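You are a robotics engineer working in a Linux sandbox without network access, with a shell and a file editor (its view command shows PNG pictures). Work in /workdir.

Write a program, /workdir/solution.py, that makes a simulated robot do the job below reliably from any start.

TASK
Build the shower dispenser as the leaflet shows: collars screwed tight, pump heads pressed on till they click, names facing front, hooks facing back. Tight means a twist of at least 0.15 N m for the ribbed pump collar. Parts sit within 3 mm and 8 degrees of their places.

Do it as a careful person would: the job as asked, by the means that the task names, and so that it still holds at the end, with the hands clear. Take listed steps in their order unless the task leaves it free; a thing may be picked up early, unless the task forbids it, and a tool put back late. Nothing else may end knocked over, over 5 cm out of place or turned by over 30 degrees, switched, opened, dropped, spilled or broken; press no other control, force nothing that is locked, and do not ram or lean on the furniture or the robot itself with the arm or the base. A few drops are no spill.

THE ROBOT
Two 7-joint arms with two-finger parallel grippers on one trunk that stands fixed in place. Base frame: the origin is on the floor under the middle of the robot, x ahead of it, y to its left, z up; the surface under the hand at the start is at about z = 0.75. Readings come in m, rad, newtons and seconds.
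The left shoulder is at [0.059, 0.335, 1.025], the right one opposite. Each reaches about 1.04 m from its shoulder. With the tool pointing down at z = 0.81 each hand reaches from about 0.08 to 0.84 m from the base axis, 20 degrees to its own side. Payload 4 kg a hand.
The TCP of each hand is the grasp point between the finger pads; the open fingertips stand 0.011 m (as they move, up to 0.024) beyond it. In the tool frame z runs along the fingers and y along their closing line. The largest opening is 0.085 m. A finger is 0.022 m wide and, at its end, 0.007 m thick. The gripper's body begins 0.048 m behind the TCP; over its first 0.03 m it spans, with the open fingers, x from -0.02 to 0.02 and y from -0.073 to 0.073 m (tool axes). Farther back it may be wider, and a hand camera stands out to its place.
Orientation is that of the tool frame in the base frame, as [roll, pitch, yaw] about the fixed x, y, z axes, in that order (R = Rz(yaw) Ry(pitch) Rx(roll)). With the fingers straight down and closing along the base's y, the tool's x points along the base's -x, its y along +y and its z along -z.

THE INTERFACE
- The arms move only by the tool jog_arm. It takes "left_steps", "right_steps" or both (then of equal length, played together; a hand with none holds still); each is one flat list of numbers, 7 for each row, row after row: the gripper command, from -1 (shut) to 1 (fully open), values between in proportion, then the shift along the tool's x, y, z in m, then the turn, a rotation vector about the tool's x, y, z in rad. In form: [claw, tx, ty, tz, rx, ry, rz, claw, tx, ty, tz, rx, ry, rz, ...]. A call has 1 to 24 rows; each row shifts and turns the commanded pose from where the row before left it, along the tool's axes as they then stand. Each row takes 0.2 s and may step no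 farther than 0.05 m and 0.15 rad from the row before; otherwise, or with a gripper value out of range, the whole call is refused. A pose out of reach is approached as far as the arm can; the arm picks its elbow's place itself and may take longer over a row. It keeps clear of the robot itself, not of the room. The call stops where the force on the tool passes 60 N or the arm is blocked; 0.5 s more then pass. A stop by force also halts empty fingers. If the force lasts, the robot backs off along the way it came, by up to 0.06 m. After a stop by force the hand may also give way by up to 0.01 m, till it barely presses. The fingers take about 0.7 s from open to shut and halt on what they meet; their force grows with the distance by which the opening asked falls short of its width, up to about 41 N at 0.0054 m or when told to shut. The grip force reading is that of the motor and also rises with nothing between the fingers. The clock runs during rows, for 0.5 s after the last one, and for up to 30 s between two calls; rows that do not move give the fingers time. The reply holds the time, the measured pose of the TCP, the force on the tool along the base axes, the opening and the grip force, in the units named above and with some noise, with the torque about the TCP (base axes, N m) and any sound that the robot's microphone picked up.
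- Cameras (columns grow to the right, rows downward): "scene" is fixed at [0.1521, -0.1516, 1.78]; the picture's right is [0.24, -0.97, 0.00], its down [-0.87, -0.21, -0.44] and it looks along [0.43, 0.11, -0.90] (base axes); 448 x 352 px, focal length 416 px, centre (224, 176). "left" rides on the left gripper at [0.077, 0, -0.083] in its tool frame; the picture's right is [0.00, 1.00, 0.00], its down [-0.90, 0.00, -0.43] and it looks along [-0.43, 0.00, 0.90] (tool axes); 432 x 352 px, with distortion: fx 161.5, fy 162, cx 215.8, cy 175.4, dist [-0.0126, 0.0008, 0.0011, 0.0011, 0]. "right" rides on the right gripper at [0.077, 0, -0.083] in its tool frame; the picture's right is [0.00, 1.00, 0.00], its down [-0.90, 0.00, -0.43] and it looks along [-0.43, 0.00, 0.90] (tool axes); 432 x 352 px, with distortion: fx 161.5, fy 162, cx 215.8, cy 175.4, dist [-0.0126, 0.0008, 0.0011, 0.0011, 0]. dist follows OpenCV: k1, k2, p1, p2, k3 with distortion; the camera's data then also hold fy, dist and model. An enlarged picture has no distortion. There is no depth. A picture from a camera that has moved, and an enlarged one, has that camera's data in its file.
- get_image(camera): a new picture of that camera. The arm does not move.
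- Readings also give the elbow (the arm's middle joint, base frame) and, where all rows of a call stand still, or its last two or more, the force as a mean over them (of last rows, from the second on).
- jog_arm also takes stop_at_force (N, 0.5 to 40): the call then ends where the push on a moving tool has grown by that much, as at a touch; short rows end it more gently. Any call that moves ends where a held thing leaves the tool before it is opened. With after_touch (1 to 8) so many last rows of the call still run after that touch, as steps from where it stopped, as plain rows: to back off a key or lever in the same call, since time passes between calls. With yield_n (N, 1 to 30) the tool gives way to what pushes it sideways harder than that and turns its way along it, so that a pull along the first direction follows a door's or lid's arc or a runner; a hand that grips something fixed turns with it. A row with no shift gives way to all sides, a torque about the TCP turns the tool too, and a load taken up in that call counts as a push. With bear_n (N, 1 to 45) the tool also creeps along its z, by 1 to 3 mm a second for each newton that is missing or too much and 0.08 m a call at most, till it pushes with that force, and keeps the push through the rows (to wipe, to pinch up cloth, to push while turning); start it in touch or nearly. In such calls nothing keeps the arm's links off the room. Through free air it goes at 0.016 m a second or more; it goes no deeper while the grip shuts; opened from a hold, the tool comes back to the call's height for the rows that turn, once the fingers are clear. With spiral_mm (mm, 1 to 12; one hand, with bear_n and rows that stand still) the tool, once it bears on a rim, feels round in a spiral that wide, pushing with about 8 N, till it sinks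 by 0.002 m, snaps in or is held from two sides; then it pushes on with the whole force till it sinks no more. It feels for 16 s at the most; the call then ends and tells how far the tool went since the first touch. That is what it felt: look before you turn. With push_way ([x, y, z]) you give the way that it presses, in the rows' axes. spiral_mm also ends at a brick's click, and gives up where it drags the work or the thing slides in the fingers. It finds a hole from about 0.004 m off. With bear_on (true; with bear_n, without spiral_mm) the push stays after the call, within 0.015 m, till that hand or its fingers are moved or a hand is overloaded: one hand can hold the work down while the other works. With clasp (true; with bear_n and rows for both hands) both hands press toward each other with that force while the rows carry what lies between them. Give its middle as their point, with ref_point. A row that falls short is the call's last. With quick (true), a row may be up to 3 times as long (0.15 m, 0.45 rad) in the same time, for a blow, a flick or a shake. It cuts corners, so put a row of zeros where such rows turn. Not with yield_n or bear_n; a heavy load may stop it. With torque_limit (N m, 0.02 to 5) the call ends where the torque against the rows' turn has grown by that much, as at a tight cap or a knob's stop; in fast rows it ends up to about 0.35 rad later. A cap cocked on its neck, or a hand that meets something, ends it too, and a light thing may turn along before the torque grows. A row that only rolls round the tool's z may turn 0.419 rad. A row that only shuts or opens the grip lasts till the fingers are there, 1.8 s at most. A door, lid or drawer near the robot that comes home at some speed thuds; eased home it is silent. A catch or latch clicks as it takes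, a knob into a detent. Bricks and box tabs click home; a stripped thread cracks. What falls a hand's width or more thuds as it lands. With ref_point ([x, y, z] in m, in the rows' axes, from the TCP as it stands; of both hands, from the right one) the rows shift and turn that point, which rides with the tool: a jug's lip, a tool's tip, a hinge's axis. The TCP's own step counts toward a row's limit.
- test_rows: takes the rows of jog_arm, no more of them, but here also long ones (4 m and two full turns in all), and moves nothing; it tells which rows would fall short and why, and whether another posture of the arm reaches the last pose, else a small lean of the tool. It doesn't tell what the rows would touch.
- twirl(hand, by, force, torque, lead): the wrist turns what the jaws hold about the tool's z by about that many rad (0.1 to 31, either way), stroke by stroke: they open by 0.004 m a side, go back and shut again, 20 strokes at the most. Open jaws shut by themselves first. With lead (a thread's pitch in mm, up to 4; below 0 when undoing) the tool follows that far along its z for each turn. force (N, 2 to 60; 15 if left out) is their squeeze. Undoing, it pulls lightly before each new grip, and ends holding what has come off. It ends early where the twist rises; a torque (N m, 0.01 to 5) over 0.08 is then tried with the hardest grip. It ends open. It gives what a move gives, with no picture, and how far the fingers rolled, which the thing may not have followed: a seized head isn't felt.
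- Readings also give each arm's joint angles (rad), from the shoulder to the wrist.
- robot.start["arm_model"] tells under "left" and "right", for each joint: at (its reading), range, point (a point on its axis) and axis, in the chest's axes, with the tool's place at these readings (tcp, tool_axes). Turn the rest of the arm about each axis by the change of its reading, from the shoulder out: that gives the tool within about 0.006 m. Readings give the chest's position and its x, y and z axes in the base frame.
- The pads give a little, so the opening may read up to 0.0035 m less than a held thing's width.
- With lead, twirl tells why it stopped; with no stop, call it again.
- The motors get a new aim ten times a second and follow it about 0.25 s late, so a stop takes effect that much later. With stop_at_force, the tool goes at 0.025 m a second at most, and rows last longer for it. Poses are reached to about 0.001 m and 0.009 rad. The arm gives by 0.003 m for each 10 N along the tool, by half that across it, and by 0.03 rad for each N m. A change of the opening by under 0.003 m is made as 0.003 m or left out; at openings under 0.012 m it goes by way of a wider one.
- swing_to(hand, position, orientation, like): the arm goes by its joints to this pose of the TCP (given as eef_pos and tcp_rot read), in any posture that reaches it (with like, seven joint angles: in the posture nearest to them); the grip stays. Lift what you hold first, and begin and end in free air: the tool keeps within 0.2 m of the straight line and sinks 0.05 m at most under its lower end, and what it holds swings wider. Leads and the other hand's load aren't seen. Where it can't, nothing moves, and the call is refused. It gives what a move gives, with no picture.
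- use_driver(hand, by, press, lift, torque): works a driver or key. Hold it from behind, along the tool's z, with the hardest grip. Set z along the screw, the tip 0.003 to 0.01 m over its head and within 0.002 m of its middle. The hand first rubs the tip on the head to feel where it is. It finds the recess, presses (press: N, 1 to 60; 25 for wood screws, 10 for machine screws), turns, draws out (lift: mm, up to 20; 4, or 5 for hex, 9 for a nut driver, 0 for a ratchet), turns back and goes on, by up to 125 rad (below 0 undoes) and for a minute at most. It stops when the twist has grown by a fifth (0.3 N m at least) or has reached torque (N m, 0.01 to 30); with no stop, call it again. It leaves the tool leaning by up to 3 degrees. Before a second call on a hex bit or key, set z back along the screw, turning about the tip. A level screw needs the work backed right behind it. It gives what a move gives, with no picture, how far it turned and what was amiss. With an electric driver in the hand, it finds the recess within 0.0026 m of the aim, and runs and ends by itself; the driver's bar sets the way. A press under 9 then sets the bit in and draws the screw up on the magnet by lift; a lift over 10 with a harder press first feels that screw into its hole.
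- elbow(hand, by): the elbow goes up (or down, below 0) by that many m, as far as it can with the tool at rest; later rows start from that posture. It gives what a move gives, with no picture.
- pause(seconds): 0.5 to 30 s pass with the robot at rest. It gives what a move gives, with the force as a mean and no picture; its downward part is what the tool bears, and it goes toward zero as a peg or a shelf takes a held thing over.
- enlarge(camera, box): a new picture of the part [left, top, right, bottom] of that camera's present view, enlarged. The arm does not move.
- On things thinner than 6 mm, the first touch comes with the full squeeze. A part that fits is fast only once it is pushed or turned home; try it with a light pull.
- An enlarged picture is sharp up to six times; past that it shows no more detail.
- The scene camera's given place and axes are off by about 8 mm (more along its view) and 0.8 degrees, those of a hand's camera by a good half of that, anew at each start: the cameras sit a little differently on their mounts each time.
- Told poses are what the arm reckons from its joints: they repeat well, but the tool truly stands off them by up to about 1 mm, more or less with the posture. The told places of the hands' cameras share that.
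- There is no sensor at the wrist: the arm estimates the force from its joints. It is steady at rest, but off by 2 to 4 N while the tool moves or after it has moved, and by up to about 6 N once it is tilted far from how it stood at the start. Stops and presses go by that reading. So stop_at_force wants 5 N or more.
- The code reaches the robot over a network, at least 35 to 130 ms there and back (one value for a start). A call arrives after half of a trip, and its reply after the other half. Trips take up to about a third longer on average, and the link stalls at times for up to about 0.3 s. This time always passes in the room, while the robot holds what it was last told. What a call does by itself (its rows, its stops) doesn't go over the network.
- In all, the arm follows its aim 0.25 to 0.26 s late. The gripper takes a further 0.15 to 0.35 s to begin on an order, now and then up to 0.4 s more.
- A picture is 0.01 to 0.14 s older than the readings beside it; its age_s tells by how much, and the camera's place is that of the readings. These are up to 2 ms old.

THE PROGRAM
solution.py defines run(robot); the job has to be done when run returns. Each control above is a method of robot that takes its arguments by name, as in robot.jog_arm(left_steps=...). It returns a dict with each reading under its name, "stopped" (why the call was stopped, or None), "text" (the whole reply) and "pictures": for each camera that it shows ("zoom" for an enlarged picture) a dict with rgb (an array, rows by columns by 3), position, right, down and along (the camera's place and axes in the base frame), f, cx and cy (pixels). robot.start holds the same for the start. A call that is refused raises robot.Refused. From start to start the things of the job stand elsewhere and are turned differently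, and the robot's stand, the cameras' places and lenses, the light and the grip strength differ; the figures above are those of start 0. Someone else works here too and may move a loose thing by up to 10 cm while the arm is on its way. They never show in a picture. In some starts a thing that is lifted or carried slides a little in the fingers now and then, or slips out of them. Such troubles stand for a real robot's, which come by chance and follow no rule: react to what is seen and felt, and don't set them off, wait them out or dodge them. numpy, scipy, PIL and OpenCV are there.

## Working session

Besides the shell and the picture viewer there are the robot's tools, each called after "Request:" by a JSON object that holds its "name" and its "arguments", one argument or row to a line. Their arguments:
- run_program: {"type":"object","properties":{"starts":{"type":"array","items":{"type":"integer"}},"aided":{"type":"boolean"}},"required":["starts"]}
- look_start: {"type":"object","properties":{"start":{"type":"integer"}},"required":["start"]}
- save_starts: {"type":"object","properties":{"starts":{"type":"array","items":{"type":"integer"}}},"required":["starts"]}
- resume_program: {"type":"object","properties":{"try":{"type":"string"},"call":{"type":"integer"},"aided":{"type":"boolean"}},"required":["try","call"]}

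Start 0 reads:
clock: 0.0
left_eef_pos: [0.4303, 0.1623, 1.1071]
left_tcp_rot: [-3.142, 0.0, -3.141]
left_contact_force: [0.0, 0.0, 0.0]
left_ft_torque: [0.0, 0.0, 0.0]
left_opening: 0.0851
left_grip_force: 0.1
left_joint angles: [-0.134, 0.307, -0.785, 1.389, 0.216, 1.532, 2.506]
left_elbow: [0.1811, 0.3541, 1.4269]
right_eef_pos: [0.4718, -0.2699, 1.0915]
right_tcp_rot: [-3.141, 0.002, -3.142]
right_contact_force: [0.0, 0.0, 0.0]
right_ft_torque: [0.0, 0.0, 0.0]
right_opening: 0.0851
right_grip_force: 0.1
right_joint angles: [-0.63, 0.527, -1.309, 1.398, 0.508, 1.59, 2.513]
right_elbow: [0.2211, -0.46, 1.3919]
chest position: [0.0, 0.0, 1.0248]
chest axes: [[1.0, 0.0004, 0.0], [-0.0004, 1.0, 0.0], [0.0, 0.0, 1.0]]
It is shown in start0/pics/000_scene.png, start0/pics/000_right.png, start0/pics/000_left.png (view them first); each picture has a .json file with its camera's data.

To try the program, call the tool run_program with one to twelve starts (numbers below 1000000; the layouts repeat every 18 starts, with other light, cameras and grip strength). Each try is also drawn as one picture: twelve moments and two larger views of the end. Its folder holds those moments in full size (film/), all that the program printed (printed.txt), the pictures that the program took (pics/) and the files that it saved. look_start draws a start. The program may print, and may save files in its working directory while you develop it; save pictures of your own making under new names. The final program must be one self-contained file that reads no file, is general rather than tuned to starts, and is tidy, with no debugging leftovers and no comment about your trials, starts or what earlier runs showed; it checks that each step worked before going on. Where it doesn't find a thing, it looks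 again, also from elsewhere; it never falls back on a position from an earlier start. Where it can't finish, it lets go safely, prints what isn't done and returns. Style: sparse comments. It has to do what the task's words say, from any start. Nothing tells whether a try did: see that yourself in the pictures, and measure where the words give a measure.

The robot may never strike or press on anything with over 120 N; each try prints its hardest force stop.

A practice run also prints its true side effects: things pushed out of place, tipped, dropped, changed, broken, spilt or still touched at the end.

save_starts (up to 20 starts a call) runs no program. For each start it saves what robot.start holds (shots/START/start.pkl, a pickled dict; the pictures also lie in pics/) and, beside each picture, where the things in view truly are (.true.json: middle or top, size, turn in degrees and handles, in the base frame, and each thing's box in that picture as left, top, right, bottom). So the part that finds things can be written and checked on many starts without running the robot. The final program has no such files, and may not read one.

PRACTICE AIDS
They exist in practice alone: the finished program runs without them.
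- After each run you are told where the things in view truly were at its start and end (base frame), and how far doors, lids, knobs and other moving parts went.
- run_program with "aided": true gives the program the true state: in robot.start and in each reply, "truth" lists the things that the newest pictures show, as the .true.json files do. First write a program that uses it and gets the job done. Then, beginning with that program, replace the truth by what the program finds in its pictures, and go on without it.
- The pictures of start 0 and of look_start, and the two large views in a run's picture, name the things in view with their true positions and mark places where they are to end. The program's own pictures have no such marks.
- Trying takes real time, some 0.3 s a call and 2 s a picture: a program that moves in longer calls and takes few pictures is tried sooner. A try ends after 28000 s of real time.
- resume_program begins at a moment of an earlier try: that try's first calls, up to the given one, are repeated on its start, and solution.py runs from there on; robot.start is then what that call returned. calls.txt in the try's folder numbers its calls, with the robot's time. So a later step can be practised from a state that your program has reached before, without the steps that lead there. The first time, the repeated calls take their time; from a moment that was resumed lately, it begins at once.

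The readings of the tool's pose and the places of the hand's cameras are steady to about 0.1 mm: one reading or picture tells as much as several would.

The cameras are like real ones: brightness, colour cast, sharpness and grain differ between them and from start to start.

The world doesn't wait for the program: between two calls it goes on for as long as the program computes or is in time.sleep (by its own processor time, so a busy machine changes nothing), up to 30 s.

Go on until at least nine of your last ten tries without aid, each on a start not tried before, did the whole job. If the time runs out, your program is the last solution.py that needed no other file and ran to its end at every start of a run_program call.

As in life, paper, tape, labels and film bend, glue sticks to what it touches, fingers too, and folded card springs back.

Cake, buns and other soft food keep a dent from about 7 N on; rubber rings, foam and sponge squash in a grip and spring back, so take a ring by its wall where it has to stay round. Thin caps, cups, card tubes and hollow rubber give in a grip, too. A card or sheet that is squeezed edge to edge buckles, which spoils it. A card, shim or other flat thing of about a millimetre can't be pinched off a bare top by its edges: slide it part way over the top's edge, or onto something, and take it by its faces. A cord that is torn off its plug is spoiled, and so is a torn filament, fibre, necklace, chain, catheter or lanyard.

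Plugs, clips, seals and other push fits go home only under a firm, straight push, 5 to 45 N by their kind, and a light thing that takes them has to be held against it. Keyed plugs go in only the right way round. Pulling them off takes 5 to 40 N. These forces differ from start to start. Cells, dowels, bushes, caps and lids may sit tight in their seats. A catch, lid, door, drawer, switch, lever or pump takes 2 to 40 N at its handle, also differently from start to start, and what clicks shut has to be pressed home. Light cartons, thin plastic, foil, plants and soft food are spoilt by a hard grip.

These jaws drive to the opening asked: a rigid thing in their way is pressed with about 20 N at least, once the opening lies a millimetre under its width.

```bash
cd /workdir; ls -laR . | head -50; cat start0/pics/*.json; nproc; free -g; python3 -c "import cv2, numpy, scipy; print(cv2.__version__, numpy.__version__, scipy.__version__)"; pip list 2>/dev/null
```

```text
.:
total 16
drwxr-xr-x  4 agent agent 4096 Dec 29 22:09 .
drwxr-xr-x 22 root  root  4096 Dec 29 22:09 ..
drwxr-xr-x  2 agent agent 4096 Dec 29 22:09 pics
drwxr-xr-x  3 agent agent 4096 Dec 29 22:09 start0

./pics:
total 8
drwxr-xr-x 2 agent agent 4096 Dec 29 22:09 .
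drwxr-xr-x 4 agent agent 4096 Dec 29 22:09 ..

./start0:
total 12
drwxr-xr-x 3 agent agent 4096 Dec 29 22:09 .
drwxr-xr-x 4 agent agent 4096 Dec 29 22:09 ..
drwxr-xr-x 2 agent agent 4096 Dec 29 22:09 pics

./start0/pics:
total 748
drwxr-xr-x 2 agent agent   4096 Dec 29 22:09 .
drwxr-xr-x 3 agent agent   4096 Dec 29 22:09 ..
-rw-r--r-- 1 agent agent    271 Jan  1  1970 000_left.json
-rw-r--r-- 1 agent agent 222667 Jan  1  1970 000_left.png
-rw-r--r-- 1 agent agent    275 Jan  1  1970 000_right.json
-rw-r--r-- 1 agent agent 236943 Jan  1  1970 000_right.png
-rw-r--r-- 1 agent agent    196 Jan  1  1970 000_scene.json
-rw-r--r-- 1 agent agent 282358 Jan  1  1970 000_scene.png
{"position": [0.3527, 0.1625, 1.1904], "right": [-0.0005, 1.0, 0.001], "down": [0.9029, -0.0001, 0.4298], "along": [0.4298, 0.001, -0.9029], "f": 161.5, "cx": 215.8, "cy": 175.4, "fy": 162.0, "dist": [-0.0126, 0.0008, 0.0011, 0.0011, 0], "model": "radial", "age_s": 0.03}{"position": [0.3947, -0.2693, 1.1736], "right": [-0.0002, 1.0, 0.0016], "down": [0.9026, -0.0004, 0.4304], "along": [0.4304, 0.0015, -0.9026], "f": 161.5, "cx": 215.8, "cy": 175.4, "fy": 162.0, "dist": [-0.0126, 0.0008, 0.0011, 0.0011, 0], "model": "radial", "age_s": 0.029}{"position": [0.1521, -0.1516, 1.78], "right": [0.2393, -0.9709, 0.0], "down": [-0.8701, -0.2144, -0.4439], "along": [0.431, 0.1062, -0.8961], "f": 416.2, "cx": 224.0, "cy": 176.0, "age_s": 0.028}2
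               total        used        free      shared  buff/cache   available
Mem:               3           0           3           0           0           3
Swap:              0           0           0
4.12.0 2.3.5 1.16.1
```

View /workdir/start0/pics/000_scene.png

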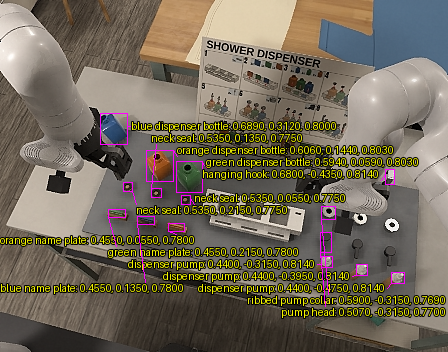

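View /workdir/start0/pics/000_right.png

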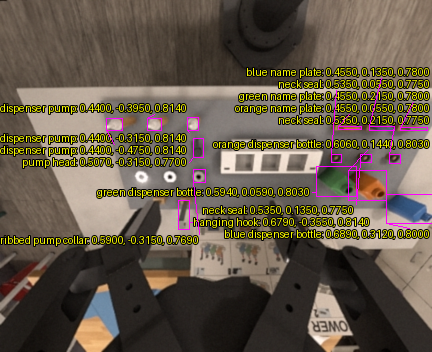

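View /workdir/start0/pics/000_left.png

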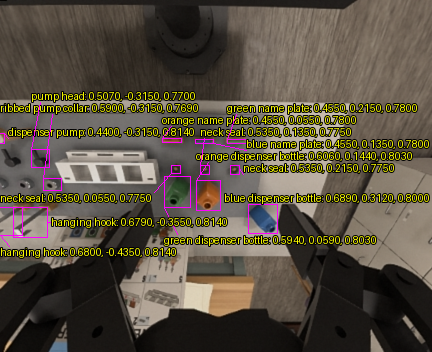

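Request:
{"name": "save_starts", "arguments": {
  "starts": [0,1,2,3,4,5,6,7,8,9,10,11,12,13,14,15,16,17]
}}

```text
shots/0: start.pkl, pics/000_scene.true.json, pics/000_right.true.json, pics/000_left.true.json
shots/1: start.pkl, pics/000_scene.true.json, pics/000_right.true.json, pics/000_left.true.json
shots/2: start.pkl, pics/000_scene.true.json, pics/000_right.true.json, pics/000_left.true.json
shots/3: start.pkl, pics/000_scene.true.json, pics/000_right.true.json, pics/000_left.true.json
shots/4: start.pkl, pics/000_scene.true.json, pics/000_right.true.json, pics/000_left.true.json
shots/5: start.pkl, pics/000_scene.true.json, pics/000_right.true.json, pics/000_left.true.json
shots/6: start.pkl, pics/000_scene.true.json, pics/000_right.true.json, pics/000_left.true.json
shots/7: start.pkl, pics/000_scene.true.json, pics/000_right.true.json, pics/000_left.true.json
shots/8: start.pkl, pics/000_scene.true.json, pics/000_right.true.json, pics/000_left.true.json
shots/9: start.pkl, pics/000_scene.true.json, pics/000_right.true.json, pics/000_left.true.json
shots/10: start.pkl, pics/000_scene.true.json, pics/000_right.true.json, pics/000_left.true.json
shots/11: start.pkl, pics/000_scene.true.json, pics/000_right.true.json, pics/000_left.true.json
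shots/12: start.pkl, pics/000_scene.true.json, pics/000_right.true.json, pics/000_left.true.json
shots/13: start.pkl, pics/000_scene.true.json, pics/000_right.true.json, pics/000_left.true.json
shots/14: start.pkl, pics/000_scene.true.json, pics/000_right.true.json, pics/000_left.true.json
shots/15: start.pkl, pics/000_scene.true.json, pics/000_right.true.json, pics/000_left.true.json
shots/16: start.pkl, pics/000_scene.true.json, pics/000_right.true.json, pics/000_left.true.json
shots/17: start.pkl, pics/000_scene.true.json, pics/000_right.true.json, pics/000_left.true.json
```

Request:
{"name": "look_start", "arguments": {
  "start": 1
}}

```text
clock: 0.0
left_eef_pos: [0.492, 0.2306, 1.0325]
left_tcp_rot: [-3.142, 0.0, -3.14]
left_contact_force: [0.0, 0.0, 0.0]
left_ft_torque: [0.0, 0.0, 0.0]
left_opening: 0.0853
left_grip_force: 0.1
left_joint angles: [-0.168, 0.398, -0.579, 1.473, 0.22, 1.335, 2.714]
left_elbow: [0.2159, 0.3628, 1.414]
right_eef_pos: [0.498, -0.218, 1.0351]
right_tcp_rot: [3.14, 0.002, -3.141]
right_contact_force: [0.0, 0.0, 0.0]
right_ft_torque: [0.0, 0.0, 0.0]
right_opening: 0.0853
right_grip_force: 0.0
right_joint angles: [-0.393, 0.569, -1.091, 1.431, 0.503, 1.44, 2.445]
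right_elbow: [0.2622, -0.423, 1.3818]
chest position: [-0.0001, -0.0, 1.025]
chest axes: [[1.0, 0.0004, 0.0], [-0.0004, 1.0, 0.0], [0.0, 0.0, 1.0]]
pictures: runs/002_start1/pics/000_scene.png, runs/002_start1/pics/000_right.png, runs/002_start1/pics/000_left.png
```

```bash
cd /workdir; ls -R shots/0 runs; cat shots/0/pics/000_scene.true.json; echo; python3 -c "
import pickle
s=pickle.load(open('shots/0/start.pkl','rb'))
for k,v in s.items():
    if k=='pictures':
        for c,p in v.items(): print(c,{a:(b if a!='rgb' else b.shape) for a,b in p.items()})
    else: print(k,v)
"
```

```text
runs:
002_start1

runs/002_start1:
pics

runs/002_start1/pics:
000_left.json
000_left.png
000_right.json
000_right.png
000_scene.json
000_scene.png

shots/0:
pics
start.pkl

shots/0/pics:
000_left.json
000_left.png
000_left.true.json
000_right.json
000_right.png
000_right.true.json
000_scene.json
000_scene.png
000_scene.true.json
{"time_s": 0.0, "things": [{"name": "orange dispenser bottle", "centre": [0.606, 0.144, 0.803], "size": [0.046, 0.046, 0.086], "yaw": -130.0, "tilt": 0, "foot_top_z": [0.76, 0.846], "box": [146, 150, 173, 181]}, {"name": "neck seal", "centre": [0.535, 0.215, 0.775], "size": [0.022, 0.022, 0.01], "yaw": -90.0, "tilt": 0, "foot_top_z": [0.77, 0.78], "box": [123, 182, 132, 191]}, {"name": "dispenser pump", "centre": [0.44, -0.315, 0.814], "size": [0.024, 0.024, 0.104], "yaw": -90.0, "tilt": 0, "foot_top_z": [0.762, 0.866], "box": [321, 256, 332, 267]}, {"name": "orange name plate", "centre": [0.455, 0.055, 0.78], "size": [0.04, 0.004, 0.036], "yaw": -90.0, "tilt": 0, "foot_top_z": [0.762, 0.798], "box": [168, 223, 184, 231]}, {"name": "green dispenser bottle", "centre": [0.594, 0.059, 0.803], "size": [0.046, 0.046, 0.086], "yaw": 144.0, "tilt": 0, "foot_top_z":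 [0.76, 0.846], "box": [176, 161, 202, 192]}, {"name": "neck seal", "centre": [0.535, 0.135, 0.775], "size": [0.022, 0.022, 0.01], "yaw": -90.0, "tilt": 0, "foot_top_z": [0.77, 0.78], "box": [151, 188, 161, 197]}, {"name": "dispenser pump", "centre": [0.44, -0.395, 0.814], "size": [0.024, 0.024, 0.104], "yaw": -90.0, "tilt": 0, "foot_top_z": [0.762, 0.866], "box": [356, 264, 367, 275]}, {"name": "green name plate", "centre": [0.455, 0.215, 0.78], "size": [0.04, 0.004, 0.036], "yaw": -90.0, "tilt": 0, "foot_top_z": [0.762, 0.798], "box": [108, 209, 125, 217]}, {"name": "blue dispenser bottle", "centre": [0.689, 0.312, 0.8], "size": [0.046, 0.046, 0.086], "yaw": -139.0, "tilt": 17, "foot_top_z": [0.749, 0.85], "box": [100, 113, 127, 144]}, {"name": "neck seal", "centre": [0.535, 0.055, 0.775], "size": [0.022, 0.022, 0.01], "yaw": -90.0, "tilt": 0, "foot_top_z": [0.77, 0.78], "box": [181, 195, 190, 204]}, {"name": "dispenser pump", "centre": [0.44, -0.475, 0.814], "size": [0.024, 0.024, 0.104], "yaw": -90.0, "tilt": 0, "foot_top_z": [0.762, 0.866], "box": [391, 272, 404, 283]}, {"name": "blue name plate", "centre": [0.455, 0.135, 0.78], "size": [0.04, 0.004, 0.036], "yaw": -90.0, "tilt": 0, "foot_top_z": [0.762, 0.798], "box": [137, 216, 154, 224]}, {"name": "hanging hook", "centre": [0.679, -0.355, 0.814], "size": [0.014, 0.028, 0.108], "yaw": -90.0, "tilt": 3, "foot_top_z": [0.76, 0.869]}, {"name": "hanging hook", "centre": [0.68, -0.435, 0.814], "size": [0.014, 0.028, 0.108], "yaw": -90.0, "tilt": 3, "foot_top_z": [0.76, 0.869], "box": [385, 169, 394, 184]}, {"name": "ribbed pump collar", "centre": [0.59, -0.315, 0.769], "size": [0.031, 0.033, 0.018], "yaw": -90.0, "tilt": 0, "foot_top_z": [0.76, 0.777], "box": [321, 206, 335, 219]}, {"name": "pump head", "centre": [0.507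, -0.315, 0.77], "size": [0.025, 0.05, 0.02], "yaw": -90.0, "tilt": 0, "foot_top_z": [0.76, 0.78], "box": [320, 232, 331, 252]}]}
stopped None
text clock: 0.0
left_eef_pos: [0.4303, 0.1623, 1.1071]
left_tcp_rot: [-3.142, 0.0, -3.141]
left_contact_force: [0.0, 0.0, 0.0]
left_ft_torque: [0.0, 0.0, 0.0]
left_opening: 0.0851
left_grip_force: 0.1
left_joint angles: [-0.134, 0.307, -0.785, 1.389, 0.216, 1.532, 2.506]
left_elbow: [0.1811, 0.3541, 1.4269]
right_eef_pos: [0.4718, -0.2699, 1.0915]
right_tcp_rot: [-3.141, 0.002, -3.142]
right_contact_force: [0.0, 0.0, 0.0]
right_ft_torque: [0.0, 0.0, 0.0]
right_opening: 0.0851
right_grip_force: 0.1
right_joint angles: [-0.63, 0.527, -1.309, 1.398, 0.508, 1.59, 2.513]
right_elbow: [0.2211, -0.46, 1.3919]
chest position: [0.0, 0.0, 1.0248]
chest axes: [[1.0, 0.0004, 0.0], [-0.0004, 1.0, 0.0], [0.0, 0.0, 1.0]]
clock 0.0
left_eef_pos [0.4303, 0.1623, 1.1071]
left_tcp_rot [-3.142, 0.0, -3.141]
left_contact_force [0.0, 0.0, 0.0]
left_ft_torque [0.0, 0.0, 0.0]
left_opening 0.0851
left_grip_force 0.1
left_joint angles [-0.134, 0.307, -0.785, 1.389, 0.216, 1.532, 2.506]
left_elbow [0.1811, 0.3541, 1.4269]
right_eef_pos [0.4718, -0.2699, 1.0915]
right_tcp_rot [-3.141, 0.002, -3.142]
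right_contact_force [0.0, 0.0, 0.0]
right_ft_torque [0.0, 0.0, 0.0]
right_opening 0.0851
right_grip_force 0.1
right_joint angles [-0.63, 0.527, -1.309, 1.398, 0.508, 1.59, 2.513]
right_elbow [0.2211, -0.46, 1.3919]
chest position [0.0, 0.0, 1.0248]
chest axes [[1.0, 0.0004, 0.0], [-0.0004, 1.0, 0.0], [0.0, 0.0, 1.0]]
scene {'position': array([ 0.1521, -0.1516,  1.78  ]), 'right': array([ 0.2393, -0.9709,  0.    ]), 'down': array([-0.8701, -0.2144, -0.4439]), 'along': array([ 0.431 ,  0.1062, -0.8961]), 'f': 416.2, 'cx': 224.0, 'cy': 176.0, 'age_s': 0.028, 'rgb': (352, 448, 3)}
right {'position': array([ 0.3947, -0.2693,  1.1736]), 'right': array([-2.0e-04,  1.0e+00,  1.6e-03]), 'down': array([ 9.026e-01, -4.000e-04,  4.304e-01]), 'along': array([ 0.4304,  0.0015, -0.9026]), 'f': 161.5, 'cx': 215.8, 'cy': 175.4, 'fy': 162.0, 'dist': array([-0.0126,  0.0008,  0.0011,  0.0011,  0.    ]), 'model': 'radial', 'age_s': 0.029, 'rgb': (352, 432, 3)}
left {'position': array([0.3527, 0.1625, 1.1904]), 'right': array([-5.e-04,  1.e+00,  1.e-03]), 'down': array([ 9.029e-01, -1.000e-04,  4.298e-01]), 'along': array([ 0.4298,  0.001 , -0.9029]), 'f': 161.5, 'cx': 215.8, 'cy': 175.4, 'fy': 162.0, 'dist': array([-0.0126,  0.0008,  0.0011,  0.0011,  0.    ]), 'model': 'radial', 'age_s': 0.03, 'rgb': (352, 432, 3)}
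arm_model {'left': {'at': [-0.13509, 0.30805, -0.78592, 1.38876, 0.21642, 1.53222, 2.50612], 'range': [[-3.05433, 3.05433], [-2.19911, 2.19911], [-3.05433, 3.05433], [0.03491, 2.53073], [-3.05433, 3.05433], [-2.04204, 2.04204], [-3.05433, 3.05433]], 'point': [[0.06, 0.33, -0.1284], [0.0593, 0.3353, 0.0], [0.1216, 0.3502, 0.2005], [0.1812, 0.3538, 0.4023], [0.3452, 0.2252, 0.3957], [0.4303, 0.1622, 0.3917], [0.4303, 0.1621, 0.2242]], 'axis': [[0.0, 0.0, -1.0], [-0.1346, 0.9909, 0.0], [0.3004, 0.0408, 0.9529], [0.5728, 0.7911, -0.2145], [0.8044, -0.5928, -0.0382], [0.5933, 0.805, 0.0001], [0.0004, -0.0001, -1.0]], 'slides': [False, False, False, False, False, False, False], 'tcp': [0.4303, 0.162, 0.0822], 'tool_axes': [[-1.0, -0.0004, -0.0004], [-0.0004, 1.0, -0.0001], [0.0004, -0.0001, -1.0]]}, 'right': {'at': [-0.63076, 0.52639, -1.30812, 1.39853, 0.50719, 1.58947, 2.51397], 'range': [[-3.05433, 3.05433], [-2.19911, 2.19911], [-3.05433, 3.05433], [0.03491, 2.53073], [-3.05433, 3.05433], [-2.04204, 2.04204], [-3.05433, 3.05433]], 'point': [[0.06, -0.33, -0.1284], [0.0568, -0.3343, 0.0], [0.1384, -0.4018, 0.1819], [0.2205, -0.4597, 0.3669], [0.3858, -0.3329, 0.3741], [0.4715, -0.2705, 0.3762], [0.4716, -0.2704, 0.2087]], 'axis': [[0.0, 0.0, 1.0], [0.5898, 0.8075, 0.0], [-0.4058, 0.2964, -0.8646], [-0.5211, 0.7021, 0.4852], [-0.8093, -0.5871, -0.0197], [-0.5872, 0.8095, -0.0005], [-0.0012, -0.0003, 1.0]], 'slides': [False, False, False, False, False, False, False], 'tcp': [0.4717, -0.2703, 0.0667], 'tool_axes': [[-1.0, 0.0, -0.0012], [0.0, 1.0, 0.0003], [0.0012, 0.0003, -1.0]]}}
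```

```bash
cd /workdir; mkdir -p tmp; python3 -c "
import pickle,numpy as np,cv2
ims=[]
for i in range(18):
    s=pickle.load(open(f'shots/{i}/start.pkl','rb'))
    ims.append(s['pictures']['scene']['rgb'])
for k in range(2):
    g=np.vstack([np.hstack(ims[k*9+r*3:k*9+r*3+3]) for r in range(3)])
    cv2.imwrite(f'tmp/scenes{k}.png',g[...,::-1])
cv2.imwrite('tmp/s0.png',cv2.resize(ims[0],None,fx=3,fy=3,interpolation=cv2.INTER_CUBIC)[...,::-1])
"
```

```text
(no output)
```

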